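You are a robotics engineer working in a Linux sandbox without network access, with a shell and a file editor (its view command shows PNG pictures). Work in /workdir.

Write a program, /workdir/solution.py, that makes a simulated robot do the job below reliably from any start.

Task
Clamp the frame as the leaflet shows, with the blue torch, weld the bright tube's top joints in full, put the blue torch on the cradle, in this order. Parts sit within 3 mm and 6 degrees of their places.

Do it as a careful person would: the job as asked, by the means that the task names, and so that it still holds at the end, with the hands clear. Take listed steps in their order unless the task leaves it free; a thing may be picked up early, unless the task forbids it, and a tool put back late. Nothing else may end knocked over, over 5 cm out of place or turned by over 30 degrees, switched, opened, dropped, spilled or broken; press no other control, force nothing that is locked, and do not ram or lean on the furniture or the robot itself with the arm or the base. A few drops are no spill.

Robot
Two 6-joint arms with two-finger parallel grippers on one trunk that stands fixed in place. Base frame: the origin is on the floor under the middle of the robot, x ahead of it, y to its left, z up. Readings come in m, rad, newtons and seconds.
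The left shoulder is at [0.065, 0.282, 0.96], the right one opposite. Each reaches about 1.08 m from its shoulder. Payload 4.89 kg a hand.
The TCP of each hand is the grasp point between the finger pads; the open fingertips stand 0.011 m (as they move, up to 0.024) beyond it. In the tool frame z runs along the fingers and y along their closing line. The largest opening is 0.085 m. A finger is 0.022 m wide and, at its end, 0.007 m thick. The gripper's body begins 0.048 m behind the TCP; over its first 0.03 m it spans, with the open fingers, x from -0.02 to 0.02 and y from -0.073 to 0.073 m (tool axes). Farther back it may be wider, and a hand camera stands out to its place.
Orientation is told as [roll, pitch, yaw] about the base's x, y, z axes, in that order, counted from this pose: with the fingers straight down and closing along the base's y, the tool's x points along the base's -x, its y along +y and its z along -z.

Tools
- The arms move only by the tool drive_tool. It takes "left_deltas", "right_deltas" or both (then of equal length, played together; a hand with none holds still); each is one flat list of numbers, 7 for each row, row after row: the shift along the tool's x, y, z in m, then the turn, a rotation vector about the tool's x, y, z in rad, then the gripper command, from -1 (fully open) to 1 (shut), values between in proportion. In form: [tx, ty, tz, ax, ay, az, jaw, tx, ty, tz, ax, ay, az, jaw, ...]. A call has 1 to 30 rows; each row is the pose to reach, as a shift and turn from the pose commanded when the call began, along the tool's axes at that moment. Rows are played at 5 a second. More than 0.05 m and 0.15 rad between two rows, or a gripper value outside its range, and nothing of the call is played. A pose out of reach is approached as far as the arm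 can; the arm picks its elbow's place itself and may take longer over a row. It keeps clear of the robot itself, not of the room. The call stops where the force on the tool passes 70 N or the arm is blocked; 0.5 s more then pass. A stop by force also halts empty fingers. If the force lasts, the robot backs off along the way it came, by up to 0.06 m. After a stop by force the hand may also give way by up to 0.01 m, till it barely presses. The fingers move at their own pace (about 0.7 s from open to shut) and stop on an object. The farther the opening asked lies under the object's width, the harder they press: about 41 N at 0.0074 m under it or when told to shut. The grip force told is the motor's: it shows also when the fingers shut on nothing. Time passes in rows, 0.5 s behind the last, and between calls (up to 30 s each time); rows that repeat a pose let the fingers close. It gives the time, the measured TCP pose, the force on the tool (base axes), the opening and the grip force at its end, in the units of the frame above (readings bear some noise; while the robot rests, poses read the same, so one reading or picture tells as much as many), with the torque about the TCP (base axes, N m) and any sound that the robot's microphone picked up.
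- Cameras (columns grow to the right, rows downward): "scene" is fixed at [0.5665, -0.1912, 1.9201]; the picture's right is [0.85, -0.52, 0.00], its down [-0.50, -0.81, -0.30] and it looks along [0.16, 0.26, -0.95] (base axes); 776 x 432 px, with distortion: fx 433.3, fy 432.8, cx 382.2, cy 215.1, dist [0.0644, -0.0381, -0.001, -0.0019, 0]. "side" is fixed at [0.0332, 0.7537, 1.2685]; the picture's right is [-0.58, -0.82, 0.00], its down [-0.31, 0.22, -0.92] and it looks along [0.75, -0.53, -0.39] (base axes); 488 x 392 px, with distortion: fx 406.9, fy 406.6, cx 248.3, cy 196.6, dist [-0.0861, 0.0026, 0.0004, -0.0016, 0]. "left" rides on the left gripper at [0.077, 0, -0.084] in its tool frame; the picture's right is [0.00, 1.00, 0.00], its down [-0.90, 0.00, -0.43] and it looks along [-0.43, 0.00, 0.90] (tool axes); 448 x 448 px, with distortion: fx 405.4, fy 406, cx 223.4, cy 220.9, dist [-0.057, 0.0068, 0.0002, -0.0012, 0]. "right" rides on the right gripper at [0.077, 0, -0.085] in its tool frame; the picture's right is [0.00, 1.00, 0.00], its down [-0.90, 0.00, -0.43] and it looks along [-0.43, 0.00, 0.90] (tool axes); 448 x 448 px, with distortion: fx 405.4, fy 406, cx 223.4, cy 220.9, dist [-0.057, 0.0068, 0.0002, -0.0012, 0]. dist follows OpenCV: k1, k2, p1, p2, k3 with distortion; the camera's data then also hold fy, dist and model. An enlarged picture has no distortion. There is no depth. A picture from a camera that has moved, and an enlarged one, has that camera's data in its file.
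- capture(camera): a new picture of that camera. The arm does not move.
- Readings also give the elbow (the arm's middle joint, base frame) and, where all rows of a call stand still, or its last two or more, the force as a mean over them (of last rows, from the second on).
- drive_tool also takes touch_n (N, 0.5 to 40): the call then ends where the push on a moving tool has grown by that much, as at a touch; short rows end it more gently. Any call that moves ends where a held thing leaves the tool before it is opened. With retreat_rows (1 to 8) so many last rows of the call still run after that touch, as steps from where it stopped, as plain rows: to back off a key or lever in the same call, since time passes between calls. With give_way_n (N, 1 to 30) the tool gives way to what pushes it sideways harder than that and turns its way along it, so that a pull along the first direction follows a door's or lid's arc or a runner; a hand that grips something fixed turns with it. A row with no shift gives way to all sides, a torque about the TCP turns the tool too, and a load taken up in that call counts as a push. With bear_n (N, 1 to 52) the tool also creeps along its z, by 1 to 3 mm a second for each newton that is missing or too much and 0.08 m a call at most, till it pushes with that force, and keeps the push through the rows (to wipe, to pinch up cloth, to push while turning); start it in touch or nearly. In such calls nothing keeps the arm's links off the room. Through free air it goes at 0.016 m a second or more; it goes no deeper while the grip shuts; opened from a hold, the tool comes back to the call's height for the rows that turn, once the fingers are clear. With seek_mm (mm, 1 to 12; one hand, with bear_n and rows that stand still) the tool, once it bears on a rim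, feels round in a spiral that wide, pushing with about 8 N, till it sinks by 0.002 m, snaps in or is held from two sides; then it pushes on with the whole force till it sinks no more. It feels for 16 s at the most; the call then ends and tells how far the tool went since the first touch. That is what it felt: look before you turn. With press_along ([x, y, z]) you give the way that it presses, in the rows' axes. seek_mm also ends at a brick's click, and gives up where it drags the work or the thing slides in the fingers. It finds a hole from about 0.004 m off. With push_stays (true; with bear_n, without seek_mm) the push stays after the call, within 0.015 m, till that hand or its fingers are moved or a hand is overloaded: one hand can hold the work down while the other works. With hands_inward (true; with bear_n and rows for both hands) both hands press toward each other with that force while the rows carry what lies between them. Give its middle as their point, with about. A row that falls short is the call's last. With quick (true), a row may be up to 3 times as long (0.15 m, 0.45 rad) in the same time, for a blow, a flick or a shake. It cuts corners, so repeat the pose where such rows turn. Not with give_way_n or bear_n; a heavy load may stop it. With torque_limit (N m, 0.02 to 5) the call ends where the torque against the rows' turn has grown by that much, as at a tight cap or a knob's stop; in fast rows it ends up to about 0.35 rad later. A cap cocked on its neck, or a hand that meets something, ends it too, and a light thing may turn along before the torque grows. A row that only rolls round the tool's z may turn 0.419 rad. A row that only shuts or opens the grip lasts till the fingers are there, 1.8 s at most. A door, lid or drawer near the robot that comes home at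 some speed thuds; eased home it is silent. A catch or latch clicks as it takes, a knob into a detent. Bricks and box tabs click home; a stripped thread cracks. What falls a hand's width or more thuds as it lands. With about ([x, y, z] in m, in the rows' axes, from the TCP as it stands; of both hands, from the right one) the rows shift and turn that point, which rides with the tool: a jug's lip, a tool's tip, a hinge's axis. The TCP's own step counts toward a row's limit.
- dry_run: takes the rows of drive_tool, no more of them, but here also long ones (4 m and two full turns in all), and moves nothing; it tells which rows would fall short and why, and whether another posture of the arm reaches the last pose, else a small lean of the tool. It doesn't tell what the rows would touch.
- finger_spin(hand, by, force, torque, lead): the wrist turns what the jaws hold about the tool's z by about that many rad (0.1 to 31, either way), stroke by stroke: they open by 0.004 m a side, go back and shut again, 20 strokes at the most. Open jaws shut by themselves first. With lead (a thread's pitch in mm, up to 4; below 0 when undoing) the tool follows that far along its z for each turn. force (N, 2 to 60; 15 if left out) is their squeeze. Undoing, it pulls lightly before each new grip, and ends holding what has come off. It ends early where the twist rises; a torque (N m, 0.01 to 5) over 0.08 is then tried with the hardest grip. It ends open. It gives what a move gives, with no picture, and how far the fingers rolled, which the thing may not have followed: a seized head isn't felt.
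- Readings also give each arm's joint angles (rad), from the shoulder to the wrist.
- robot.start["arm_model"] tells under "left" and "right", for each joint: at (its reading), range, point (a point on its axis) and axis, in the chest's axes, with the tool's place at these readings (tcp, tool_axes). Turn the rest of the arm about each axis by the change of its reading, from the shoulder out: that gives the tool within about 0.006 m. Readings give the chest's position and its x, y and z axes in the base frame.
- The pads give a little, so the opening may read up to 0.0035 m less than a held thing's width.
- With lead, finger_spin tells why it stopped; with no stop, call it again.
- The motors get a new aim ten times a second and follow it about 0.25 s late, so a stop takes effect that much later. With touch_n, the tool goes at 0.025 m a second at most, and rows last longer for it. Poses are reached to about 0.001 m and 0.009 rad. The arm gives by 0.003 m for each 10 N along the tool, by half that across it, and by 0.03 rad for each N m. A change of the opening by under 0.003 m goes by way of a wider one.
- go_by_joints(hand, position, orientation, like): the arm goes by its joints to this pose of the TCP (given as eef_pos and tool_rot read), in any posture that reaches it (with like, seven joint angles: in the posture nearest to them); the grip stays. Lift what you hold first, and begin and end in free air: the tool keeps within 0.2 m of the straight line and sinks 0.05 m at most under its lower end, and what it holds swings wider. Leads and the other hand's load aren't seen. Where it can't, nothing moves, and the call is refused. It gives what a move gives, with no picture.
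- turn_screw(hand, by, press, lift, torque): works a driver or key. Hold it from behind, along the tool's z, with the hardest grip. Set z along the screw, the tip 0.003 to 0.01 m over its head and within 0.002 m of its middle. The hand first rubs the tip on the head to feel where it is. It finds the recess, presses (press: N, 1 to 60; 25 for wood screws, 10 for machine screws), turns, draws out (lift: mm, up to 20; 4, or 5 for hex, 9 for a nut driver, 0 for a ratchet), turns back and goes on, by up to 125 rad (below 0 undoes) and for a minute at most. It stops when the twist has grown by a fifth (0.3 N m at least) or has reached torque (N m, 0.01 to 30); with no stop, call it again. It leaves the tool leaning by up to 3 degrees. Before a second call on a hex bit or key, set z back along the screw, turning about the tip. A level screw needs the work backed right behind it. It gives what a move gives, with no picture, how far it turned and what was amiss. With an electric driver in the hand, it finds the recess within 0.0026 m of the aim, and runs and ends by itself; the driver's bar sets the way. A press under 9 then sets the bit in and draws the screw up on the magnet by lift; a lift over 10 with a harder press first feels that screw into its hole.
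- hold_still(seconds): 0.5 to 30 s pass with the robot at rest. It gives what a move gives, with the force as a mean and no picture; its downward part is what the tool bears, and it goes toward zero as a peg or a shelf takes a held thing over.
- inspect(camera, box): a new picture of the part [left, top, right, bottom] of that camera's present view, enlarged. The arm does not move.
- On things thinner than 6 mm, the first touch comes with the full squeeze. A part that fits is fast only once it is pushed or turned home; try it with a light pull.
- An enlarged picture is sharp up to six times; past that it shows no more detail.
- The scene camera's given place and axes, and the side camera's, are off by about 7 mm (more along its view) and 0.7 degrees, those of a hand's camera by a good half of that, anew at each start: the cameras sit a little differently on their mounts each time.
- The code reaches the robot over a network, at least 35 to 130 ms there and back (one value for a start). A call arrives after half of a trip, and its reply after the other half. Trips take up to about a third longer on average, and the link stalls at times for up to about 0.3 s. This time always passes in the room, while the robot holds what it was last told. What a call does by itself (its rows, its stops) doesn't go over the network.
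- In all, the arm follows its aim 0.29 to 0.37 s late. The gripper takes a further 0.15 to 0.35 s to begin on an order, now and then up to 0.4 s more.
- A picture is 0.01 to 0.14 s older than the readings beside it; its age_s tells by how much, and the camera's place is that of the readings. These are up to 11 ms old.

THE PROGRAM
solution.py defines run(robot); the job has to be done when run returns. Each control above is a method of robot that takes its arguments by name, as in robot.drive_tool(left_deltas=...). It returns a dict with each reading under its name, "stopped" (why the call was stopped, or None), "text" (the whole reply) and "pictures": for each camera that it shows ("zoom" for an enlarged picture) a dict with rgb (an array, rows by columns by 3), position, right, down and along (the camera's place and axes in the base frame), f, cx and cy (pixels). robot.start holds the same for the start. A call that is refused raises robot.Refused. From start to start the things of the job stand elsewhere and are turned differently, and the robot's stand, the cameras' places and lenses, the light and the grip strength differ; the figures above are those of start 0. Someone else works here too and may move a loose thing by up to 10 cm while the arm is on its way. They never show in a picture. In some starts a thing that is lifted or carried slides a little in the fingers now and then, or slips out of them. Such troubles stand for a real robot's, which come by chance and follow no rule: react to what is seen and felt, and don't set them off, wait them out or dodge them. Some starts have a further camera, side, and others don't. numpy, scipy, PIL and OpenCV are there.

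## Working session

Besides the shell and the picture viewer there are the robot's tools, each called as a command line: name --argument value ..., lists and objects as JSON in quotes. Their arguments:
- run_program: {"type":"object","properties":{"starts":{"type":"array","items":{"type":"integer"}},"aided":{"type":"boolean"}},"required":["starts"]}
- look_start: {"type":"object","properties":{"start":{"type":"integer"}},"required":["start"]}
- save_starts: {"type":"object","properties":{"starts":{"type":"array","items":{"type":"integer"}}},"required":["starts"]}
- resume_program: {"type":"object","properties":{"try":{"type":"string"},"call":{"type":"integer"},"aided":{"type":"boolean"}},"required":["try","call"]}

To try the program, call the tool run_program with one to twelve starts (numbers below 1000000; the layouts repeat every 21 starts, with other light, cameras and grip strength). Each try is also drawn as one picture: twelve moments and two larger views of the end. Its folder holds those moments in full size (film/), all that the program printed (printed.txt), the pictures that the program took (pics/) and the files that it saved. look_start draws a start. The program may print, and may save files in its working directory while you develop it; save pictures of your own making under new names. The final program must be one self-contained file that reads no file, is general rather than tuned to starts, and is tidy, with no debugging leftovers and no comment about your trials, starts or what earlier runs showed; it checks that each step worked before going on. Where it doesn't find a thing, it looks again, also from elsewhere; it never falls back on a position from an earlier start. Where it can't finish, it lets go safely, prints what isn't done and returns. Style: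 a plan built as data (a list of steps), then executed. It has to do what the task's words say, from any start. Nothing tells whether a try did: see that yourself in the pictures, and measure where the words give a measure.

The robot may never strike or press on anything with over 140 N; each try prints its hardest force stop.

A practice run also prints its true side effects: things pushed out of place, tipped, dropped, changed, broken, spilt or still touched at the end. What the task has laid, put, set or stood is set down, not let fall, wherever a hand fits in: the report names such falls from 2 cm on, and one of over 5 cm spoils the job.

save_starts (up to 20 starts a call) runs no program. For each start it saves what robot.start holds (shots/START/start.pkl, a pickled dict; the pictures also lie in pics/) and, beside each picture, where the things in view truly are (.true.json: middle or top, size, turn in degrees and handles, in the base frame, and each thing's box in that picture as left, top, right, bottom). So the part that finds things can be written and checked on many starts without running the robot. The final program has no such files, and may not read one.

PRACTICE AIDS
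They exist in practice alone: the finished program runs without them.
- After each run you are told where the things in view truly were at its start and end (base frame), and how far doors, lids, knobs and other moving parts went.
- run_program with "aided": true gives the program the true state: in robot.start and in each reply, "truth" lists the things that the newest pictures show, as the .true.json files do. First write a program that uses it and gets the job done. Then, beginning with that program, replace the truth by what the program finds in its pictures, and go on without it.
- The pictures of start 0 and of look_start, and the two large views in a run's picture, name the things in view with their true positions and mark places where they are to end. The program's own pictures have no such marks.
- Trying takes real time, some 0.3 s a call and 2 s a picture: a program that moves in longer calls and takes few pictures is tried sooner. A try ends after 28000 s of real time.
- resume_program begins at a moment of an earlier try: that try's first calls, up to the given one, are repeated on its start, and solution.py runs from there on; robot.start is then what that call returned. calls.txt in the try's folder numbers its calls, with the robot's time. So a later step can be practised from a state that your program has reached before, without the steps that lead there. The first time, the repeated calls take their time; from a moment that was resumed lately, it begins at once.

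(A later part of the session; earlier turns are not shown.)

```bash
cd /workdir && cat src/p4_vision.py
```

```text
# ------------------------------------------------------------------------------------------ vision

VIVID = 0.36        # the tint from which a colour counts


def blur(image, sigma):
    return cv2.GaussianBlur(image, (0, 0), sigma)


def lookup(image, pixels):
    """The image's values between its pixels."""
    values = [ndimage.map_coordinates(layer, (pixels[..., 1], pixels[..., 0]), order=1, mode="nearest")
              for layer in np.atleast_3d(image).transpose(2, 0, 1)]
    return values[0] if image.ndim == 2 else np.stack(values, axis=-1)


def tint(colours, hue):
    return (colours * hue).sum(-1) / ((colours * np.abs(hue)).sum(-1) + 20)


class View:
    """An undistorted picture with its camera's pose and the robot's own boxes at that moment."""

    def __init__(self, picture, pose, body):
        self.image = np.asarray(picture["rgb"], np.float32)
        self.focal, self.centre = picture["f"], np.array([picture["cx"], picture["cy"]]) - 0.5
        self.size = np.array(self.image.shape[1::-1])
        self.pose, self.body = pose, body[~inside(pose[None, :3, 3], body)[:, 0]]

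    @property
    def eye(self):
        return self.pose[:3, 3]

    def project(self, points):
        local = (points - self.eye) @ self.pose[:3, :3]
        return self.focal * local[..., :2] / np.maximum(local[..., 2:], 1) + self.centre

    def on_level(self, pixels, height):
        """Where the pixels' rays meet a level plane."""
        rays = np.insert((pixels - self.centre) / self.focal, 2, 1, axis=-1) @ self.pose[:3, :3].T
        return self.eye + rays * (height - self.eye[2]) / rays[..., 2:]

    def pixel_size(self, point):
        return (point - self.eye) @ self.pose[:3, 2] / self.focal

    def shows(self, points, blockers=()):
        pixels = self.project(points)
        boxes = np.array([*self.body, *blockers])
        return ((pixels > 2) & (pixels < self.size - 3)).all(-1) & ~hidden(self.eye, points, boxes)

    def cover(self, boxes):
        """The pixels that boxes take up."""
        mask = np.zeros(self.image.shape[:2], np.uint8)
        for corners in (apply(one, CORNERS) for one in boxes):
            if ((corners - self.eye) @ self.pose[:3, 2]).min() > 5:
                cv2.fillConvexPoly(mask, cv2.convexHull(self.project(corners).round().astype(np.int32)), 1)
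        return mask


class Chart:
    """Views laid flat on a level rectangle, given by a pose and the x and y ranges in it."""

    def __init__(self, views, pose, xs, ys, pitch):
        self.pose, self.pitch = pose @ shift(xs[0], ys[0]), pitch
        cells = np.meshgrid(np.arange((xs[1] - xs[0]) / pitch), np.arange((ys[1] - ys[0]) / pitch))
        points = self.point(np.stack(cells, axis=-1))
        self.image = np.zeros(points.shape, np.float32)
        self.sources = np.full(points.shape[:2], -1)
        self.maps = [(view, view.project(points).astype(np.float32)) for view in views]
        for number, (view, pixels) in enumerate(self.maps):
            fine = pitch / view.pixel_size(points.mean((0, 1)))
            image = blur(view.image, 0.4 * fine) if fine > 1.2 else view.image
            shown = cv2.remap(1 - view.cover(view.body), pixels, None, cv2.INTER_NEAREST) > 0
            shown &= ((pixels >= 1) & (pixels <= view.size - 2)).all(-1)
            self.image[shown] = cv2.remap(image, pixels, None, cv2.INTER_CUBIC)[shown].clip(0, 255)
            self.sources[shown] = number
        self.valid = self.sources >= 0

    def point(self, cells):
        return apply(self.pose, np.insert(np.asarray(cells, float) * self.pitch, 2, 0, axis=-1))

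    def free(self, boxes):
        """The cells that show something other than these boxes."""
        return np.any([(cv2.remap(view.cover(boxes), pixels, None, cv2.INTER_NEAREST) == 0) & (self.sources == number)
                       for number, (view, pixels) in enumerate(self.maps)], axis=0)


# The fixture plate is found, and the cameras are calibrated, by the plate's sixteen holes.

def dark_spots(view, level, span):
    """Points on a level where the view shows round dark spots of the holes' size."""
    pitch = max(0.7 * view.pixel_size(level[:3, 3]), 0.5)
    chart = Chart([view], level, (-span, span), (-span, span), pitch)
    grey = chart.image.mean(2)
    width = int(20 / pitch) | 1
    ground = cv2.morphologyEx(grey, cv2.MORPH_CLOSE, cv2.getStructuringElement(cv2.MORPH_ELLIPSE, (width, width)))
    dark = np.clip((0.85 - grey / (ground + 1)) / 0.3, 0, 1) * (ground > np.median(grey[chart.valid]) * 0.7)
    labels, _ = ndimage.label(dark > 0.3)
    spots = []
    for index, window in enumerate(ndimage.find_objects(labels), 1):
        rows, columns = np.nonzero(labels[window] == index)
        if not 45 < len(rows) * pitch ** 2 < 190 or not chart.valid[window].all():
            continue
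        cells = np.c_[columns + window[1].start, rows + window[0].start]
        weights = dark[cells[:, 1], cells[:, 0]]
        spread = np.linalg.eigvalsh(np.cov(cells.T, aweights=weights))
        if spread[0] > (0.75 - 0.15 * pitch) * spread[1]:
            spots.append(chart.point(np.average(cells, axis=0, weights=weights)))
    return np.array(spots).reshape(-1, 3)


def find_holes(view, level, span):
    """The numbers and pixels of the plate's holes in a view, and the bench pose that they suggest."""
    spots = dark_spots(view, level, span)
    seen, pattern = spots[:, 0] + 1j * spots[:, 1], HOLES[:, 0] + 1j * HOLES[:, 1]
    best = (0, None, None)
    for (one, other), (a, b) in itertools.product(itertools.permutations(seen, 2), ((0, 15), (3, 12), (5, 10), (6, 9))):
        scale = (other - one) / (pattern[b] - pattern[a])
        if 0.85 < abs(scale) < 1.15 and scale.real > 0:
            middle = (one + other) / 2
            misses = np.abs(middle + scale * pattern[:, None] - seen).min(1)
            best = max(best, (np.maximum(1 - misses / 6, 0).sum(), middle, scale), key=lambda option: option[0])
    if best[0] < 9.5:
        return None
    _, middle, scale = best
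    misses = np.abs(middle + scale * pattern[:, None] - seen)
    numbers = np.nonzero(misses.min(1) < 4)[0]
    centre = view.eye + (np.array([middle.real, middle.imag, level[2, 3]]) - view.eye) / abs(scale)
    return numbers, view.project(spots[misses.argmin(1)[numbers]]), shift(*centre) @ turn("z", np.angle(scale, deg=True))


def calibrate(sightings, bench):
    """The bench pose and each camera's correction from (camera, view, hole numbers, pixels)."""
    cameras = sorted({camera for camera, *_ in sightings})
    spreads = np.array([[8.0] * 3 + [0.7] * 3 if camera == "scene" else [4.0] * 3 + [0.4] * 3 for camera in cameras])

    def unpack(values):
        return (shift(*values[:3]) @ bench @ turn("z", values[3]),
                dict(zip(cameras, map(twist, values[4:].reshape(-1, 6)))))

    def misses(values):
        pose, corrections = unpack(values)
        errors = [values[4:] / spreads.ravel()]
        for camera, view, numbers, pixels in sightings:
            points = apply(view.pose @ inv(view.pose @ corrections[camera]) @ pose, HOLES[numbers])
            errors.append(((view.project(points) - pixels) * view.pixel_size(pose[:3, 3]) / 0.5).ravel())
        return np.concatenate(errors)

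    result = least_squares(misses, np.zeros(4 + spreads.size), loss="soft_l1", f_scale=2.0)
    return *unpack(result.x), 0.5 * np.sqrt(np.mean(result.fun[spreads.size:] ** 2))


# Shapes are fitted to the edges in the views.

def edge_runs(view, shape, pose, blockers):
    """A shape's edge runs that a view shows: their numbers, outward ways and whether they are tinted outline."""
    numbers, outward, outline = shape.visible(apply(inv(pose), view.eye))
    middles = apply(pose, shape.runs[numbers].mean(1))
    shown = view.shows(middles + 2 * unit(view.eye - middles), blockers)
    return numbers[shown], outward[shown], outline[shown] & shape.hues[numbers[shown]].any(1)


def contrast(inner, outer, hues, tinted):
    """How well colours on two sides of an edge bear it out; 1 and more is a clear edge."""
    ratio = np.abs(np.log((inner.sum(-1) + 30) / (outer.sum(-1) + 30))) / 0.1
    if not hues.any():
        return ratio
    drop = np.maximum(((inner - outer) * hues).sum(-1), 0) / (0.1 * (inner * np.abs(hues)).sum(-1) + 5)
    return np.where(tinted, drop, ratio * (tint(outer, hues) > 0.2))


def match_edges(view, shape, pose, blockers, reach):
    """For each shown edge run: its middle, outward way, the offset to the picture's edge, its strength and length."""
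    numbers, outward, tinted = edge_runs(view, shape, pose, blockers)
    points, outward = apply(pose, shape.runs[numbers]), outward @ pose[:3, :3].T
    pitch = max(0.5 * view.pixel_size(pose[:3, 3]), reach / 16)
    count = int(reach / pitch) + 2
    steps = np.arange(-count - 3, count + 4) * pitch
    probes = points[:, :, None] + steps[:, None] * outward[:, None, None]
    profiles = ndimage.uniform_filter1d(lookup(view.image, view.project(probes)).mean(1), 3, axis=1)
    strength = contrast(profiles[:, :-4], profiles[:, 4:], shape.hues[numbers, None], tinted[:, None])
    slope = strength[:, 1:-1]
    peaks = (slope >= strength[:, :-2]) & (slope >= strength[:, 2:])
    best = (np.sqrt(slope) * peaks * np.exp(-0.5 * (steps[3:-3] / reach) ** 2)).argmax(1)
    before, top, after = (strength[np.arange(len(best)), best + k] for k in range(3))
    offsets = steps[3:-3][best] + pitch * np.clip(0.5 * (after - before) / (2 * top - before - after + 1e-6), -1, 1)
    return points.mean(1), outward, offsets, np.minimum(top, 1) * peaks.any(1), shape.lengths[numbers], tinted


@dataclass
class Fit:
    pose: np.ndarray
    support: float      # share of the shown edges that the pictures bear out, in the worst direction
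    length: float       # length of the shown edges
    spread: np.ndarray  # standard deviations along and about the axes of the prior


def fit(views, shape, pose, blockers, slack, axes=None, reaches=(4, 2.5, 1.5, 1, 0.8)):
    """Refine a pose. Slack gives the likely error of the first pose along and about the axes."""
    axes = np.eye(3) if axes is None else axes[:3, :3]
    moved = np.zeros(6)
    for reach in reaches:
        middles, outward, offsets, strengths, lengths, tinted = map(np.concatenate, zip(
            *(match_edges(view, shape, pose, blockers, reach) for view in views)))
        centre = apply(pose, shape.middle)
        levers = np.c_[outward @ axes, np.radians(cross(middles - centre, outward) @ axes)]
        noise = max(0.3, reach / 4, *(0.5 * view.pixel_size(centre) for view in views))
        trust = strengths * np.minimum(lengths, 6) / 6 * np.where(tinted | (reach < 2) | ~shape.hues.any(), 1, 0.1)
        step = np.zeros(6)
        for scale in (3, 2, 1, 1):
            weights = trust / (1 + ((offsets - levers @ step) / (scale * noise)) ** 2) / noise ** 2
            normal = levers.T * weights @ levers + np.diag(np.power(slack, -2.0))
            step = np.linalg.solve(normal, levers.T @ (weights * offsets) - moved / np.square(slack))
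        moved += step
        pose = shift(*centre) @ twist(np.r_[axes @ step[:3], axes @ step[3:]]) @ shift(*-centre) @ pose
    borne = strengths * np.exp(-0.5 * ((offsets - levers @ step) / (1.5 * noise)) ** 2)
    telling = lengths[:, None] * (outward @ pose[:3, :3]) ** 2
    shares = (borne @ telling + 15 * borne @ lengths / max(lengths.sum(), 1)) / (telling.sum(0) + 15)
    return Fit(pose, shares.min(), lengths.sum(), np.sqrt(np.diag(inv(normal))))


def rank_poses(views, shape, pose, options, blockers, width=1.5):
    """Poses near a pose, sorted by how well the views bear out the shape's edges there."""
    total = np.zeros(len(options))
    for view in views:
        numbers, outward, tinted = edge_runs(view, shape, pose, blockers)
        image = blur(view.image, max(0.5 * width / view.pixel_size(pose[:3, 3]), 0.6))
        inner, outer = (lookup(image, view.project(
            (shape.runs[numbers].mean(1) + side * width * outward) @ options[:, :3, :3].transpose(0, 2, 1) + options[:, None, :3, 3]))
            for side in (-1, 1))
        strength = contrast(inner, outer, shape.hues[numbers], tinted)
        weights = shape.lengths[numbers] * np.where(np.abs(shape.along[numbers, 0]) < 0.5, 2, 1) * (1 + 2 * tinted)
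        total += (strength / (strength + 2)) @ weights
    return options[np.argsort(-total)]


def search(views, shape, pose, blockers, slack, axes=None):
    """Fit a shape whose pose may be off by up to about twice the slack."""
    middle = shift(*apply(pose, shape.middle))
    middle[:3, :3] = np.eye(3) if axes is None else axes[:3, :3]
    steps = np.repeat([1.5, np.degrees(1.5 / shape.radius)], 3)
    counts = np.minimum(2 * (slack / steps), 8).astype(int) * (slack > steps)
    while np.prod(2 * counts + 1) > 6000:
        counts[counts.argmax()] -= 1
    grids = [np.linspace(-2 * s, 2 * s, 2 * count + 1) if count else [0] for s, count in zip(slack, counts)]
    options = middle @ twist(np.array(list(itertools.product(*grids)))) @ inv(middle) @ pose
    starts = [pose]
    for option in rank_poses(views, shape, pose, options, blockers)[:60]:
        if len(starts) < 4 and all(norm(apply(option, shape.corners) - apply(s, shape.corners), axis=1).max() > 3 for s in starts):
            starts.append(option)
    return max((fit(views, shape, start, blockers, slack, axes, (2.5, 1.5, 1, 0.8)) for start in starts),
               key=lambda found: found.support)


def turn_in_pads(earlier, view, shape, tool, held):
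    """By how much a held thing has turned about the pads' closing line between two pictures of its hand's camera."""
    then = copy.copy(view)
    then.image = earlier.image
    middles, outward, after, strengths, lengths, tinted = match_edges(view, shape, tool @ held, (), 3)
    _, _, before, earlier_strengths, _, _ = match_edges(then, shape, tool @ held, (), 3)
    levers = np.radians(cross(middles - tool[:3, 3], outward) @ tool[:3, 1])
    weights = lengths * tinted * np.abs(levers) * np.minimum(strengths, earlier_strengths) ** 2
    angles = np.arange(-8, 8, 0.05)
    return angles[(np.abs(angles[:, None] - (after - before) / levers) @ weights + 0.01 * np.abs(angles)).argmin()]


# Nests are found by their colour and outline.

def yellowest(chart, masked):
    """The middle of the chart's fullest yellow patch of a nest's size, and how much of it is yellow."""
    yellow = (tint(chart.image, YELLOW) > VIVID) & (chart.image[..., 1] > 35) & chart.free(masked)
    _, share, _, cell = cv2.minMaxLoc(blur(yellow.astype(np.float32), 13 / chart.pitch))
    return chart.point(cell), share


class NestMap:
    """A view's surroundings of a point at one cell a mm: 1 where yellow, -1 where not, 0 where unknown."""
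    HALF = 64

    def __init__(self, view, point, blockers, yellow):
        self.view, self.scale, self.middle = view, view.pixel_size(point), view.project(point)
        cells = np.stack(np.meshgrid(*[np.arange(-self.HALF, self.HALF + 1)] * 2), axis=-1)
        pixels = self.middle + cells / self.scale
        high = tint(lookup(blur(view.image, max(0.4 / self.scale, 0.3)), pixels), YELLOW)
        near = view.on_level(pixels, point[2] + 12).reshape(-1, 3)
        known = view.shows(near, grown(blockers, 1.0)).reshape(high.shape)
        self.values = (np.clip((high - VIVID) / 0.08, -1, 1) * known).astype(np.float32)
        self.values[(lookup(view.cover(yellow), pixels) > 0) & (self.values > 0)] = 0

    def outline(self, pose, half):
        def cells(points):
            return cv2.convexHull((((self.view.project(points) - self.middle) * self.scale + half) * 8).astype(np.int32))

        mask = np.zeros((2 * half + 1,) * 2, np.float32)
        for piece in NEST.shape.pieces:
            cv2.fillConvexPoly(mask, cells(apply(pose, piece)), 1, shift=3)
        if pose[:3, 2] @ (self.view.eye - pose[:3, 3]) < 0:
            for pin in NEST_PINS:
                cv2.fillConvexPoly(mask, cells(apply(pose, pin)), -0.7, shift=3)
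        return mask

    def best_place(self, pose):
        """The agreement at the outline's best place, and the pixel to which the map's middle moves for it."""
        _, value, _, cell = cv2.minMaxLoc(cv2.matchTemplate(self.values, self.outline(pose, 36), cv2.TM_CCORR))
        return value, self.middle + (np.array(cell) + 36 - self.HALF) / self.scale

    def agreement(self, pose):
        return (self.values * self.outline(pose, self.HALF)).sum()


def nearest_point(views, pixels, guess, slack):
    """The point that the views see at these pixels, drawn weakly toward a guess."""
    weights = np.diag(np.power(slack, -2.0))
    normal, pull = weights, weights @ guess
    for view, pixel in zip(views, pixels):
        way = unit(view.on_level(pixel, guess[2]) - view.eye)
        across = np.eye(3) - np.outer(way, way)
        normal, pull = normal + across, pull + across @ view.eye
    return np.linalg.solve(normal, pull)


def find_nest(views, point, blockers, yellow, attitudes, slack):
    """The fit of a nest near a point, tried from some attitudes, and the share of its outline that is yellow."""
    maps = [NestMap(view, point, blockers, yellow) for view in views]
    options = []
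    for attitude in attitudes:
        values, pixels = zip(*(one.best_place(shift(*point) @ attitude @ shift(*-NEST.shape.middle)) for one in maps))
        options.append((sum(values), attitude, pixels))
    fits = []
    for _, attitude, pixels in sorted(options, key=lambda option: -option[0])[:3 + len(options) // 50]:
        start = shift(*nearest_point(views, pixels, point, slack[:3])) @ attitude @ shift(*-NEST.shape.middle)
        fits.append(fit(views, NEST.shape, start, blockers, slack, reaches=(4, 3, 2.5, 2, 1.5, 1, 0.8)))

    def merit(found):
        return sum(one.agreement(found.pose) for one in maps) / (1500 * len(maps))

    best = max(fits, key=lambda found: merit(found) + found.support)
    return best, merit(best)


UPRIGHT = [turn("z", yaw) for yaw in range(0, 360, 15)]
ON_ITS_PINS = [yaw @ turn("x", roll) for yaw in UPRIGHT for roll in (0, 36, -36)]
ANY_WAY_UP = [yaw @ frame(np.zeros(3), up, (1, 0.01, 0.3)).T for yaw in UPRIGHT
              for up in itertools.product((-1, 0, 1), repeat=3) if any(up)]


# Bars are found by their straight edges.

def bar_poses(chart, kind, masked, count):
    """The likeliest poses of a bar whose top face lies in the chart, with scores."""
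    length, bright = kind.outer[0, 0] * 2 / chart.pitch, kind is TUBE
    half, end = int(round(12 / chart.pitch)), int(round(length / 2))
    valid = (cv2.erode(chart.valid.astype(np.uint8), np.ones((5, 5))) * chart.free(masked)).astype(np.float32)
    grey = np.log(chart.image.mean(2) + 10)
    grey -= blur(grey * valid, 50 / chart.pitch) / (blur(valid, 50 / chart.pitch) + 1e-6)
    size = int(np.hypot(*grey.shape))
    best, angles = np.zeros(grey.shape, np.float32), np.zeros(grey.shape)
    for angle in np.arange(0, 180, 2.5):
        warp = cv2.getRotationMatrix2D((grey.shape[1] / 2, grey.shape[0] / 2), angle, 1)
        warp[:, 2] += (size - np.array(grey.shape[::-1])) / 2
        level, seen = (cv2.warpAffine(layer, warp, (size, size)) for layer in (grey, valid))
        sides, ends = (np.abs(cv2.blur(cv2.Sobel(level, cv2.CV_32F, *way) * seen, window))
                       for way, window in (((0, 1), (end // 2, 1)), ((1, 0), (1, 2 * half - 2))))
        sides = cv2.dilate(sides / (sides + 0.5), np.ones((2, 1)))
        ends = cv2.dilate(ends / (ends + 0.5), np.ones((1, 2)))
        sides = cv2.blur(sides, (3 * end // 2, 1))
        inner = cv2.blur(level * seen, (2 * end - 2, 2 * half - 4))
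        one, other = np.roll(sides, half, 0), np.roll(sides, -half, 0)
        score = 0.6 * np.sqrt(np.maximum(one * other, 0)) + 0.2 * (np.roll(ends, end, 1) + np.roll(ends, -end, 1))
        score *= np.clip(0.6 + 3 * (inner - 0.15 if bright else 0.05 - inner), 0, 1)
        score = cv2.warpAffine(score, warp, grey.shape[::-1], flags=cv2.WARP_INVERSE_MAP | cv2.INTER_LINEAR)
        angles[score > best] = angle
        best = np.maximum(best, score)
    found = []
    for _ in range(count):
        _, score, _, cell = cv2.minMaxLoc(best)
        angle = angles[cell[::-1]]
        found.append((score, shift(*chart.point(cell) - chart.pose[:3, 3]) @ chart.pose @ turn("z", angle) @ shift(z=-12.5)))
        cv2.fillConvexPoly(best, cv2.boxPoints((cell, (1.6 * length, 3.6 * half), angle)).astype(np.int32), 0)
    return found


def find_propped_bar(views, kind, pose, blockers, eye):
    """The fit of a bar that looked from the eye as if it lay at a pose, but whose ends may be higher or lower."""
    ends = apply(pose, np.outer((-1, 1), kind.outer[:3, 0]))
    rises = np.array(list(itertools.product(np.arange(-36, 73, 4.0), repeat=2)))[..., None]
    ends = ends + (eye - ends) * rises / (eye - ends)[:, 2:]
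    ways = unit(ends[:, 1] - ends[:, 0])
    poses = frame(ends.mean(1), UP - ways[:, 2:] * ways, ways)[np.abs(ways[:, 2]) < 0.55]
    poses = np.concatenate([poses @ shift(along) for along in range(-20, 21, 5)])
    starts = [start for roll in (turn("x", angle) for angle in range(-30, 46, 15))
              for start in rank_poses(views, kind.shape, pose @ roll, poses @ roll, blockers, 2.0)[:3]]
    return max((fit(views, kind.shape, start, blockers, (4, 3, 3, 8, 2, 2), start) for start in starts),
               key=lambda found: found.support)


def patches(image, hue, least=VIVID):
    """The pixels of each patch of a hue that no other hue outdoes, the largest first."""
    tints = tint(blur(image, 0.7), hue)
    labels, _ = ndimage.label((tints > least) & (tints > tint(image, YELLOW) + 0.15))
    found = [np.argwhere(labels[window] == number)[:, ::-1] + (window[1].start, window[0].start)
             for number, window in enumerate(ndimage.find_objects(labels), 1)]
    return sorted(found, key=len, reverse=True)


def long_axis(points):
    return np.linalg.eigh(np.cov(points.T))[1][:, -1]


def torch_from_above(chart, masked):
    """The pose of a torch whose handle, the largest blue patch, lies level in the chart; the trigger tells its front."""
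    image = chart.image * chart.free(masked)[..., None]
    blue, red = ([chart.point(cells) for cells in patches(image, hue)] for hue in (BLUE, RED))
    if not blue or len(blue[0]) * chart.pitch ** 2 < 1500:
        return None
    handle, way = blue[0], long_axis(blue[0])
    middle = handle.mean(0) + way * np.percentile((handle - handle.mean(0)) @ way, (1, 99)).mean()
    trigger = min((points.mean(0) for points in red), key=lambda point: norm(point - middle), default=middle + way)
    return frame(middle, UP, way * np.sign((trigger - middle) @ way)) @ shift(*-HANDLE_MIDDLE)


def judge_bead(view, joint):
    """The ends of each stretch of a joint that no bead covers, and whether the bead is dull brown anywhere.

    A sound bead is a little warmer in colour than the steel, a spoilt one much warmer.
    """
    chart = Chart([view], joint, (-20, 20), (-12, 12), 0.25)
    warmth = tint(blur(chart.image, 1.5), COPPER)
    bead, brown = (ndimage.binary_opening(ndimage.binary_fill_holes(warmth > np.median(warmth) + more), np.ones((size, size)))
                   for more, size in ((0.045, 7), (0.155, 13)))
    along = np.arange(bead.shape[1]) * chart.pitch - 20
    seam, across = np.abs(np.arange(len(bead)) * chart.pitch - 12) < 1.2, np.abs(along) < JOINT_HALF - 0.7
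    bare = along[across & ~bead[seam].any(0)]
    stretches = [(run[0], run[-1]) for run in np.split(bare, 1 + np.nonzero(np.diff(bare) > 8)[0]) if len(run)]
    return stretches, brown[seam][:, across].any()


def leaflet_foot(chart):
    """The pose of the nearest long edge across the chart behind which it gets brighter, and how clear it is."""
    rise = cv2.Sobel(blur(np.log(chart.image.mean(2) + 10), 2 / chart.pitch), cv2.CV_32F, 1, 0) / (8 * chart.pitch)
    rise = np.clip(rise / 0.012, 0, 1) * cv2.erode(chart.valid.astype(np.uint8), np.ones((9, 9)))
    half, options = int(LEAFLET_WIDTH / 2 / chart.pitch), []
    for angle in range(-30, 31):
        end = half * np.array([-np.sin(np.radians(angle)), np.cos(np.radians(angle))])
        line = cv2.line(np.zeros((2 * half + 1,) * 2, np.float32), *np.int32([half - end, half + end]), 1)
        clear = cv2.filter2D(rise, -1, line / line.sum(), borderType=cv2.BORDER_CONSTANT)
        _, score, _, cell = cv2.minMaxLoc(clear - np.arange(clear.shape[1]) * chart.pitch / 700)
        options.append((score, cell, angle, clear[cell[::-1]]))
    _, cell, angle, clear = max(options)
    return chart.pose @ shift(*np.multiply(cell, chart.pitch)) @ turn("z", angle), clear
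```

```bash
cd /workdir && cat dev/dv.py; cat dev/t_plan2.py; cat dev/t_show.py; cat dev/ed.py; cat dev/mkresume.py; ls shots; cp -r src src_ctx8
```

```text
"dev helpers: load modules, draw overlays"
import glob,json,time,sys,pickle
trace=lambda *a: print(*[round(x,2) if isinstance(x,float) else x for x in a])
for f in sorted(glob.glob('src/p[0-9]*_*.py')): exec(compile(open(f).read(),f,'exec'))
np.set_printoptions(precision=1,suppress=True,linewidth=200)
CUBE=np.array(list(itertools.product((-1,1),repeat=3)),float)
CE=[(i,j) for i in range(8) for j in range(i) if np.abs(CUBE[i]-CUBE[j]).sum()==2]
def pj(pose,f,c,P):
    q=apply(inv(pose),P); return f*q[...,:2]/q[...,2:]+c,q[...,2]
def draw_boxes(im,pose,f,c,boxes,col=(0,255,0),S=2):
    for b in boxes:
        uv,z=pj(pose,f,c,apply(b,CUBE))
        if z.min()<10: continue
        uv=(uv+.5)*S-.5
        for i,j in CE: cv2.line(im,tuple((uv[i]*16).astype(int).tolist()),tuple((uv[j]*16).astype(int).tolist()),col,1,cv2.LINE_AA,4)
def big(rgb,S=2,g=0.75): return cv2.resize((255*(np.asarray(rgb)[...,::-1]/255.)**g).astype(np.uint8),None,fx=S,fy=S,interpolation=cv2.INTER_CUBIC)
def hcat(ims):
    h=max(i.shape[0] for i in ims); return np.hstack([np.pad(i,((0,h-i.shape[0]),(0,4),(0,0))) for i in ims])
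def vcat(ims):
    w=max(i.shape[1] for i in ims); return np.vstack([np.pad(i,((0,4),(0,w-i.shape[1]),(0,0))) for i in ims])
def grid(ims,n): return vcat([hcat(ims[i:i+n]) for i in range(0,len(ims),n)])
HE9={'left':np.array([-0.8,-2.3,-2.3,*np.degrees([0.0033,-0.0013,-0.002])]),'right':np.array([-3.8,-0.3,5.2,*np.degrees([0.006,-0.0050,0.0005])])}
def picpose(c): return frame(np.array(c['position'])*1000,c['along'],c['right'])
def loadpic(path):
    c=json.load(open(path[:-4]+'.json')); c['rgb']=cv2.imread(path)[...,::-1].copy(); return c
CAMERA_MOUNT = shift(77, 0, -84.3) @ turn("z", 90) @ turn("x", -25.5)
def loadlog(run):
    L=pickle.load(open(glob.glob(f'runs/{run}/log.pkl')[0],'rb'))
    for e in L:
        e['rgb']=cv2.imdecode(e['rgb'],1); e['view']=View(e,e['pose'],e['body'])
    return L
def true_pose(t):
    T = shift(*np.array(t["centre"]) * 1000)
    if t["name"] == "yellow nest": return T @ turn("z", t["yaw"] - 90) @ shift(-2.95, 0, -4.5), NEST
    return T @ shift(z=0.5) @ turn("z", t["yaw"]), BEAM if t["name"] == "dark beam" else TUBE
def truths(L):
    seen={}
    for e in L:
        for t in e["truth"] or []:
            if t["name"] in ("yellow nest", "dark beam", "bright tube"): seen[tuple(t["centre"])] = t
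    return sorted(seen.values(),key=lambda t:t['centre'][1])
def draw_shape(im,view,shape,pose,S=2,col=(0,255,0),blockers=()):
    n,o,t=edge_runs(view,shape,pose,blockers)
    for p in ((view.project(apply(pose,shape.runs[n][:,::2].reshape(-1,3)))+.5)*S-.5): cv2.circle(im,tuple((p*16).astype(int).tolist()),10,col,-1,cv2.LINE_AA,4)
CRADLE_PLACE = shift(80, -370, 59) @ turn("z", 90)
def mkcell(bench):
    c=Cell({'left':np.array([60,420,960.]),'right':np.array([60,-420,960.])}); c.bench=bench; c.cradle=bench@CRADLE_PLACE; return c
def mkjob(bench):
    j=Surveyor.__new__(Surveyor); j.cell=mkcell(bench); j.loads=dict.fromkeys(HANDS); return j
KINDS={k.name:k for k in STOCK}
class FakeArms(Arms):
    def __init__(s,tools,openings):
        s.aims=dict(tools); s.asked=dict(openings); s.readings={}; s.tracks=[]
    def tool(s,h): return s.aims[h]
    def opening(s,h): return s.asked[h]
    def force(s,h): return np.zeros(3)
    def drive(s,tracks,**o):
        for h,t in tracks.items():
            for k,(a,b) in enumerate(zip([s.aims[h],*t],t)):
                d,an=apart(a,b)
                if d>49 or an>8.4: print('LONG ROW',h,k,len(t),round(d),round(an,1))
            if len(t): s.aims[h]=t[-1]; s.tracks.append((h,t))
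        return False
def job_at(run,n,base=None):
    L=loadlog(run); e=L[n]; S=pickle.load(open(f'runs/{base or run}/states.pkl','rb')); S=S[max(S)]
    j=JOBC.__new__(JOBC); j.cell=c=mkcell(e['bench']); c.leaflet=S['leaflet']; c.levers=e['levers']; c.shoulders=S['shoulders']
    c.loose=[Part(KINDS[k],p,d) for k,p,d in e['loose']]; c.fitted=[Part(KINDS[k],p,d) for k,p,d in e['fitted']]
    j.loads={h:l and Part(KINDS[l[0]],l[1]) for h,l in e['loads'].items()}; j.arms=FakeArms(e['tools'],e['openings'])
    j.cameras=Cameras.__new__(Cameras); j.cameras.mounts=S['mounts']; return j,L
JOBC=[c for c in list(globals().values()) if isinstance(c,type) and issubclass(c,Mover)][-1]
"ideal execution of the loading: t_plan2.py starts... ; start>=100: layout start%10 with two things moved"
exec(open('dev/dv.py').read())
src=open('dev/t_plan.py').read(); exec(src[src.index('cy=['):src.index("if __name__")])
LF={}
for f in sorted(glob.glob('runs/0[12]*/states.pkl')):
    try: S=pickle.load(open(f,'rb')); S=S[max(S)]
    except Exception: continue
    if len(S['leaflet'])==1: LF[int(f.split('start')[1].split('/')[0])]=inv(S['bench'])@S['leaflet']
for s in map(int,sys.argv[1:]):
    c=layout(s%10); c.leaflet=c.bench@LF.get(s%10,LF[1]); c.loose.append(Part(TORCH,c.cradle,1.0)); print('== start',s); T0=time.time()
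    rng=np.random.default_rng(s)
    for k in range(3*(s>=100)):
        p=c.loose[rng.integers(7)]
        for _ in range(100):
            a=rng.uniform(0,6.3); m=shift(*p.centre+rng.uniform(50,100)*np.array([np.cos(a),np.sin(a),0]))@turn('z',rng.uniform(-30,30))@shift(*-p.centre)@p.pose
            if p.centre[2]<775 and clearance((shift(z=2)@m@p.kind.boxes)[None],c.obstacles(p)[1:])[0]>3 and (inv(c.bench)@m)[0,3]>-190: p.pose=m; break
    for kind,g in GOALS:
        goal=c.bench@g
        for k in range(5):
            t0=time.time(); parts=sorted((p for p in c.loose if p.kind is kind),key=lambda p:c.effort(p,goal))
            for part in parts:
                t=c.next_transfer(part,part.pose,goal)
                if t: break
            if t is None:
                for part in parts:
                    sl=c.slide(part,goal)
                    if sl: break
                print(kind.name,'NONE',untwist(inv(c.bench)@part.pose),'slide',sl and (sl[0],sl[1],untwist(inv(c.bench)@sl[4]),c.state(sl[0],sl[2][-1])),round(time.time()-t0,1))
                if not sl: break
                part.pose=sl[4]; continue
            sk=apart(t.lying,t.source)[1]
            if not t.final or sk>1 or t.cost>6 or time.time()-t0>8: print(kind.name,apply(inv(c.bench),part.centre),'->',apply(inv(c.bench),t.target[:3,3]),t.hand,'final' if t.final else 'STAGE','skew %.0f'%sk,'cost %.1f w %.0f/%.0f'%(t.cost,t.width,t.opening),'%.1fs'%(time.time()-t0))
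            part.pose=t.target
            if t.final: break
        else: print('LOOP')
        part.pose=goal; part.doubt=0; c.loose.remove(part); c.fitted.append(part)
    print('   time',round(time.time()-T0))
"usage: t_show.py run n,n,n [cols] [scale]"
exec(open('dev/dv.py').read())
L=loadlog(sys.argv[1]); ims=[]; S=float(sys.argv[4]) if len(sys.argv)>4 else 1
for n in eval('['+sys.argv[2]+']'):
    e=L[n]; im=big(e['rgb'],S,.75)
    for h,l in e['loads'].items():
        if l and len(sys.argv)<6: draw_shape(im,e['view'],KINDS[l[0]].shape,e['tools'][h]@l[1],S)
    cv2.putText(im,f"{n%len(L)} {e['camera']} t={e['t']}",(4,16),0,.5,(0,255,255),1); ims.append(im)
cv2.imwrite('m1.png',grid(ims,int(sys.argv[3]) if len(sys.argv)>3 else 4))
def sub(f,a,b,n=1):
    f='/workdir/src/'+f.removesuffix('.py')+'.py' if '/' not in f else f
    s=open(f).read(); assert s.count(a)==n,(f,a,s.count(a)); open(f,'w').write(s.replace(a,b))
def cut(f,a,b,new=''):
    "replace from the start of a up to (not including) b; b=None: to the end"
    f='/workdir/src/'+f.removesuffix('.py')+'.py' if '/' not in f else f
    s=open(f).read(); assert s.count(a)==1,(f,a,s.count(a)); i=s.index(a); j=len(s) if b is None else s.index(b,i+1); open(f,'w').write(s[:i]+new+s[j:])
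"usage: mkresume.py run:step,run:step [last]  -> dev/resume.py"
import sys,pickle,base64
out=[]
for item in sys.argv[1].split(','):
    run,n=item.split(':'); n=int(n); S=pickle.load(open(f'runs/{run}/states.pkl','rb'))
    out.append((S[n]['readings']['t'],base64.b64encode(pickle.dumps((n,S[n]))).decode())); print(run,'call',S[n]['calls'],'t',out[-1][0],'steps',sorted(S))
open('dev/resume.py','w').write("\nRESUMES=%r\n"%out+(f"LAST_STEP={sys.argv[2]}\n" if len(sys.argv)>2 else ""))
0
1
2
3
4
5
6
7
8
9
```

View /workdir/m1.png

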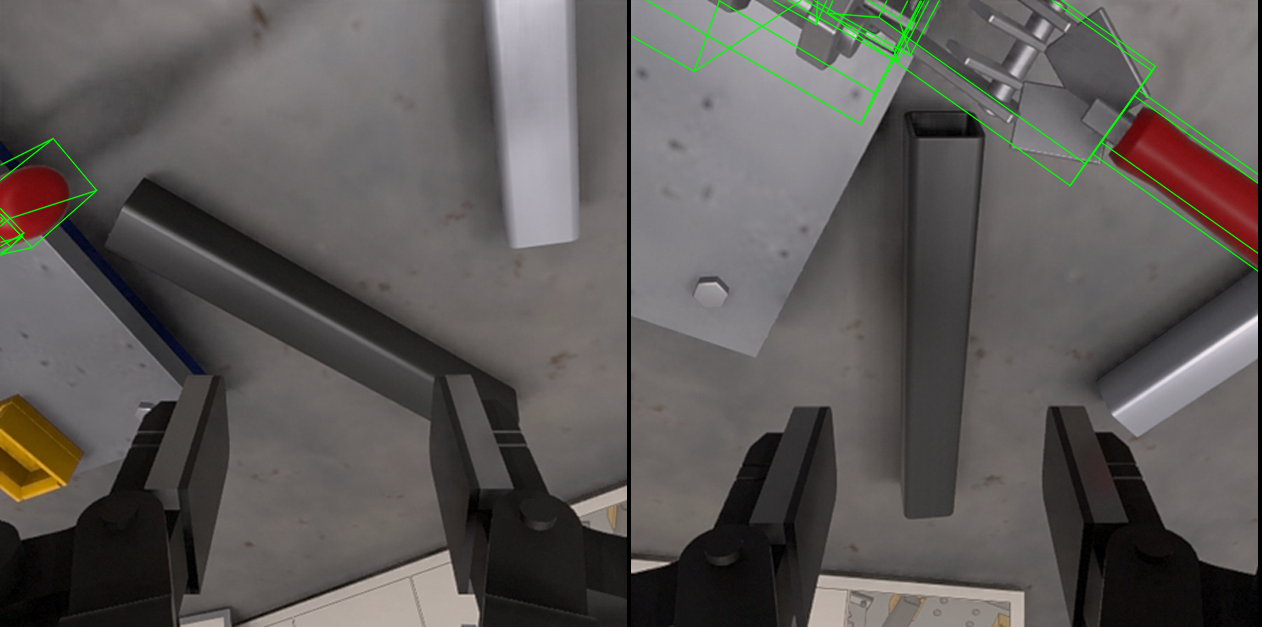

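save_starts --starts '[10,11,12,13,14,15,16,17,18,19,20]'

```text
shots/10: start.pkl, pics/000_scene.true.json, pics/000_right.true.json, pics/000_left.true.json, pics/000_side.true.json
shots/11: start.pkl, pics/000_scene.true.json, pics/000_right.true.json, pics/000_left.true.json, pics/000_side.true.json
shots/12: start.pkl, pics/000_scene.true.json, pics/000_right.true.json, pics/000_left.true.json, pics/000_side.true.json
shots/13: start.pkl, pics/000_scene.true.json, pics/000_right.true.json, pics/000_left.true.json, pics/000_side.true.json
shots/14: start.pkl, pics/000_scene.true.json, pics/000_right.true.json, pics/000_left.true.json, pics/000_side.true.json
shots/15: start.pkl, pics/000_scene.true.json, pics/000_right.true.json, pics/000_left.true.json, pics/000_side.true.json
shots/16: start.pkl, pics/000_scene.true.json, pics/000_right.true.json, pics/000_left.true.json, pics/000_side.true.json
shots/17: start.pkl, pics/000_scene.true.json, pics/000_right.true.json, pics/000_left.true.json, pics/000_side.true.json
shots/18: start.pkl, pics/000_scene.true.json, pics/000_right.true.json, pics/000_left.true.json, pics/000_side.true.json
shots/19: start.pkl, pics/000_scene.true.json, pics/000_right.true.json, pics/000_left.true.json, pics/000_side.true.json
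shots/20: start.pkl, pics/000_scene.true.json, pics/000_right.true.json, pics/000_left.true.json, pics/000_side.true.json
```

```bash
cd /workdir && cat dev/t_plan.py | head -30; cat dev/t_x.py
```

```text
import glob,json,time,sys
for f in sorted(glob.glob('src/p[1-3]_*.py')): exec(compile(open(f).read(),f,'exec'))
np.set_printoptions(precision=1,suppress=True,linewidth=200)
cy=[.1,.05,-.05,0,-.05,.05,.1,0,.05,.1]
def layout(s):
    seen={}
    for f in glob.glob(f'shots/{s}/pics/*.true.json'):
        for t in json.load(open(f))['things']:
            if t['name'] in('yellow nest','dark beam','bright tube'): seen[(t['name'],tuple(t['centre']))]=t
    c=Cell({'left':np.array([60,420,960.]),'right':np.array([60,-420,960.])})
    c.bench=shift(895 if s==2 else 845,cy[s]*1000,772); c.cradle=c.torch=c.bench@CRADLE_PLACE
    c.leaflet=np.array([c.bench@box(240,500,0,480,-32,300)])
    for (n,p),t in sorted(seen.items()):
        T=shift(*np.array(p)*1000)
        if n=='yellow nest':
            T=T@(turn('y',-t['tilt']) if t['tilt']>20 else np.eye(4))@turn('z',t['yaw']-90)@shift(-2.95,0,-4.5); k=NEST
        else: T=T@shift(z=0.5)@turn('z',t['yaw']); k=BEAM if n=='dark beam' else TUBE
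        c.loose.append(Part(k,T,1.0))
    return c
GOALS=[(NEST,shift(75,75)),(NEST,shift(75,-75)),(NEST,shift(-75,75)@turn('z',180)),(NEST,shift(-75,-75)@turn('z',180)),(BEAM,shift(0,-75,18.5)),(BEAM,shift(0,75,18.5)),(TUBE,shift(25,0,18.5)@turn('z',90))]
if __name__=='__main__':
  for s in map(int,sys.argv[1:]):
    c=layout(s); print('== start',s)
    for kind,g in GOALS:
        goal=c.bench@g
        part=min((p for p in c.loose if p.kind is kind),key=lambda p:norm(p.centre-goal[:3,3]))
        for k in range(4):
            t0=time.time(); t=c.next_transfer(part,part.pose,goal)
            if t is None: print(kind.name,'NONE',apply(inv(c.bench),part.centre),round(time.time()-t0,1)); sh=c.shove(part,goal); print('  shove',sh and (sh[0],c.state(sh[0],sh[1][-1]),sh[2][:3,3]-sh[1][-1][:3,3]),round(time.time()-t0,1)); break
            A,B=t.source@t.grasp,t.target@t.grasp
exec(open('dev/dv.py').read())
np.set_printoptions(precision=0)
j,L=job_at('026_start20',78); c=j.cell; B=inv(c.bench); cl=c.clamps()
for n in (79,80,81):
    j.arms.tracks=[]; j.arms.asked['left']=L[n]['openings']['left']; j.try_travel('left',L[n]['tools']['left']); print('to',n,j.arms.asked)
    for h,tr in j.arms.tracks:
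        for T in tr:
            bx=np.concatenate([T@j.riding('left'),c.posture('left',T).boxes()])
            d=np.array([[separation(a[None],b[None])[0] for b in cl] for a in bx]); i=np.unravel_index(d.argmin(),d.shape)
            if d.min()<35: print(untwist(B@T),round(d.min()),i[0],i[1])
        print('-')
ims=[]
for n in (79,80):
    e=L[n]; im=big(e['rgb'],1.4); draw_boxes(im,e['pose'],e['f'],(e['cx']-.5,e['cy']-.5),cl,S=1.4); ims.append(im)
cv2.imwrite('m1.png',hcat(ims))
```

```bash
cd /workdir && grep -n "== 5" -A60 runs/026_start20/trace.txt | cut -c1-220 | head -90; ls runs/026_start20; timeout 200 python3 dev/t_x.py | head -60
```

```text
147:== 5 lay the right beam in its nests   call 214 view 76 t 508 real 949
148-   off aim right [ 0.6  -1.9   0.4   0.11  0.11 -0.23] [-0.63  0.1   0.28 -0.   -0.    0.  ] [-0.6  0.5  0.4] 518.9
149-   unmoved torch 0.88 558 [-0.03 -0.03  0.1   0.1   0.45 -0.16]
150-   unmoved tube 0.87 339 [ 0.02 -0.01 -0.01  0.1   0.02  0.  ]
151-   unmoved beam 0.95 519 [ 0.06 -0.   -0.01 -0.5  -0.13  0.01]
152-   unmoved beam 0.91 486 [ 0.02  0.   -0.   -0.52  0.23  0.08]
153-   off aim left [ 2.7  -0.6  -1.53 -0.3  -0.09 -0.24] [ 1.15 -1.57  1.96 -0.04  0.14 -0.  ] [-0.6  0.4  0.1] 525.4
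154-   off aim left [ 0.31  2.57  1.12  0.28 -0.19  0.17] [ 3.04 -1.99  0.88 -0.25  0.08 -0.17] [-0.4  0.1  0.3] 528.6
155-   examine beam 0.86 902 [-0.02 -0.76 -0.02 -0.01 -0.02 -0.03] [ 93.99 237.22 -19.53]
156-  transfer left stage 0.4 25.0 41.0 [ -3.15   0.    17.85 179.32   0.    15.69]
157-   off aim left [-6.3  -2.69  0.36  0.18  0.36  0.05] [ 3.38  0.24  1.79  0.01 -0.1  -0.01] [-0.6 -0.1  0.4] 539.5
158-   off aim left [-2.42  0.64 -0.31  0.07 -0.1   0.02] [-1.03 -1.64  2.03  0.14  0.15  0.02] [ 0.2 -0.1  0.3] 541.0
159-  grip 24.9 [ 1.7 -0.4  1. ] [-0.06, 0.08, 0.01] [-0.61  0.07  0.31  0.09 -0.04 -0.09]
160-  load 1 0.89 200 [-2.25 -0.29 -5.71 -0.11 -4.68  0.19] [3.88 0.16 1.52 0.67 1.42 0.23]
161-lay the right beam in its nests: the beam cannot be put in its place as it is held
162-lay the right beam in its nests: no place to put the beam down
163-lay the right beam in its nests: no place to put the beam down
164-lay the right beam in its nests: no place to put the beam down
165-lay the right beam in its nests: no place to put the beam down
166-lay the right beam in its nests: no place to put the beam down
167-NOT DONE
calls.txt
film
film.png
log.pkl
pics
printed.txt
solution.py
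states.pkl
trace.txt
to 79 {'left': 42.7, 'right': 41.4}
-
to 80 {'left': 42.7, 'right': 41.4}
[ 31. 285. 129.  34. 166. -12.] 34 2 6
-
to 81 {'left': 41.0, 'right': 41.4}
[ 43. 193. 110.  10. 171.  18.] 31 8 3
[ 46. 195. 107.  21. 171.  18.] 24 8 3
[ 48. 197. 104.  32. 170.  18.] 18 8 3
[ 50. 199. 100.  42. 168.  18.] 19 8 3
[ 53. 201.  97.  53. 166.  18.] 18 8 4
[ 55. 203.  94.  64. 163.  18.] 16 8 4
[ 57. 205.  90.  74. 159.  18.] 19 8 4
[ 60. 207.  87.  84. 155.  18.] 21 8 4
[ 62. 209.  83.  94. 149.  18.] 21 8 4
[ 64. 211.  80. 104. 143.  18.] 23 8 4
[ 66. 213.  77. 113. 137.  18.] 26 7 5
[ 69. 216.  73. 122. 130.  18.] 27 7 5
[ 71. 218.  70. 130. 122.  17.] 28 7 5
[ 73. 220.  67. 138. 114.  17.] 27 8 6
[  76.  222.   63. -145. -105.  -17.] 29 8 6
[  78.  224.   60. -151.  -95.  -17.] 26 8 6
[  80.  226.   57. -156.  -85.  -16.] 23 8 6
[  82.  228.   53. -161.  -75.  -16.] 28 8 6
-
```

```bash
cd /workdir && sed -n 212,250p runs/026_start20/calls.txt | cut -c1-150; ls runs/026_start20/film; timeout 200 python3 dev/t_show.py 026_start20 '80,81,82' 3 1.2
```

```text
212 508.4 s drive_tool
213 508.4 s inspect
214 508.5 s inspect
215 515.1 s drive_tool
216 518.9 s drive_tool
217 518.9 s inspect
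218 519.0 s inspect
219 519.1 s inspect
220 525.4 s drive_tool
221 525.4 s inspect
222 528.6 s drive_tool
223 528.6 s inspect
224 534.1 s drive_tool
225 539.5 s drive_tool
226 541.0 s drive_tool
227 541.0 s inspect
228 543.7 s drive_tool
229 545.5 s drive_tool
230 547.4 s drive_tool
231 548.8 s drive_tool
232 555.3 s drive_tool
233 555.3 s inspect
00_0s.png
01_21s.png
02_47s.png
03_90s.png
04_127s.png
05_160s.png
06_215s.png
07_264s.png
08_334s.png
09_395s.png
10_493s.png
11_555s.png
```

View /workdir/m1.png

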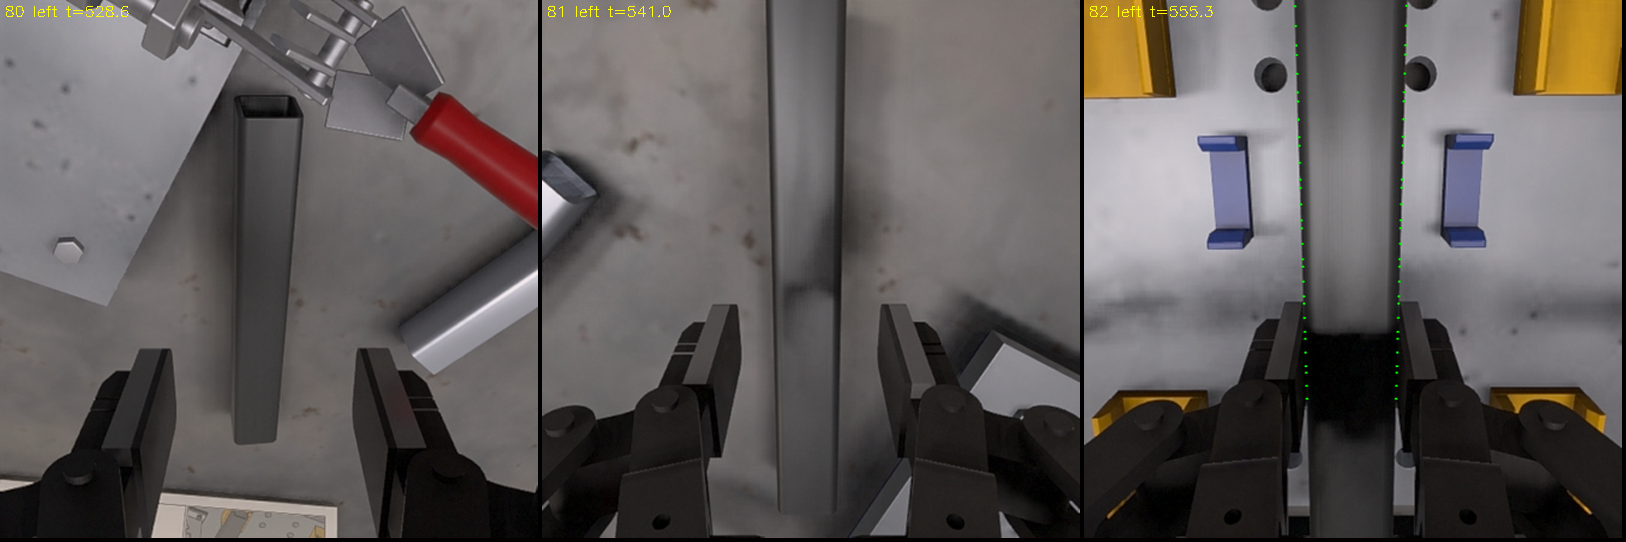

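```bash
cd /workdir && cat > solution.py <<'E'
def run(robot):
    robot.inspect(camera="scene", box=[300, 60, 560, 260])
E
```

```text
(no output)
```

resume_program --try "026_start20" --call 227 --aided true

```text
start 20: the program ran to its end; ended at 540 s after 1 calls; force stops 0; side effects: none; picture: runs/028_start20/film.png
truly, at the start (base frame, m): yellow nest middle [0.7, 0.143, 0.754], turned -75.0 degrees; yellow nest middle [1.019, -0.099, 0.756], turned -5.0 degrees; yellow nest middle [0.749, -0.292, 0.756], turned -153.0 degrees; yellow nest middle [0.837, -0.322, 0.756], turned 48.0 degrees; dark beam middle [0.721, 0.305, 0.752], turned -81.0 degrees; dark beam middle [0.938, 0.188, 0.752], turned 28.0 degrees; bright tube middle [0.874, 0.302, 0.752], turned 163.0 degrees; blue torch middle [0.925, -0.409, 0.806], turned -90.0 degrees; cradle top [0.925, -0.42, 0.813], turned -90.0 degrees; left fixture clamp lever middle [0.817, 0.163, 0.833], turned to 60.0 degrees (shut 0.0, open 60.0); left fixture clamp arm middle [0.817, 0.068, 0.861], turned to 80.0 degrees (shut -2.0, open 82.0); right fixture clamp lever middle [0.817, -0.263, 0.833], turned to 60.0 degrees (shut 0.0, open 60.0); right fixture clamp arm middle [0.817, -0.168, 0.861], turned to 80.0 degrees (shut -2.0, open 82.0); blue torch trigger middle [0.925, -0.39, 0.853], slid to -0.0 (shut 0.0, open 0.005)
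truly, at the end (base frame, m): yellow nest middle [0.7, 0.143, 0.754], turned -75.0 degrees; yellow nest middle [0.767, -0.125, 0.776], turned -89.0 degrees; yellow nest middle [0.926, 0.028, 0.788], turned 91.0 degrees; yellow nest middle [0.922, -0.125, 0.776], turned 90.0 degrees; dark beam middle [0.721, 0.305, 0.752], turned -81.0 degrees; dark beam middle [0.938, 0.188, 0.752], turned 28.0 degrees; bright tube middle [0.874, 0.302, 0.752], turned 163.0 degrees; blue torch middle [0.925, -0.409, 0.806], turned -90.0 degrees; cradle top [0.925, -0.42, 0.813], turned -90.0 degrees; left fixture clamp lever middle [0.817, 0.162, 0.835], turned to 57.9 degrees (shut 0.0, open 60.0); left fixture clamp arm middle [0.817, 0.065, 0.86], turned to 74.6 degrees (shut -2.0, open 82.0); leaflet middle [1.221, 0.151, 0.873], turned -78.0 degrees; right fixture clamp arm middle [0.817, -0.168, 0.861], turned to 80.0 degrees (shut -2.0, open 82.0)
truly, parts that move: left fixture clamp lever turns from 0 (shut) to 60 (open) degrees: 60 at the start, 57.9 to 60 on the way, 57.9 at the end; left fixture clamp arm turns from -2 (shut) to 82 (open) degrees: 80 at the start, 74.6 to 80 on the way, 74.6 at the end; right fixture clamp lever turns from 0 (shut) to 60 (open) degrees: 60 at the start, 60 to 60 on the way, 60 at the end; right fixture clamp arm turns from -2 (shut) to 82 (open) degrees: 80 at the start, 80 to 80 on the way, 80 at the end; blue torch trigger slides from 0 (shut) to 5 (open) mm: -0 at the start, -0 to -0 on the way, -0 at the end; orange welder switch turns from 0 (shut) to 90 (open) degrees: 90 at the start, 90 to 90 on the way, 90 at the end; orange welder dial turns from -120 (shut) to 120 (open) degrees: -0 at the start, -0 to -0 on the way, -0 at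 the end
```

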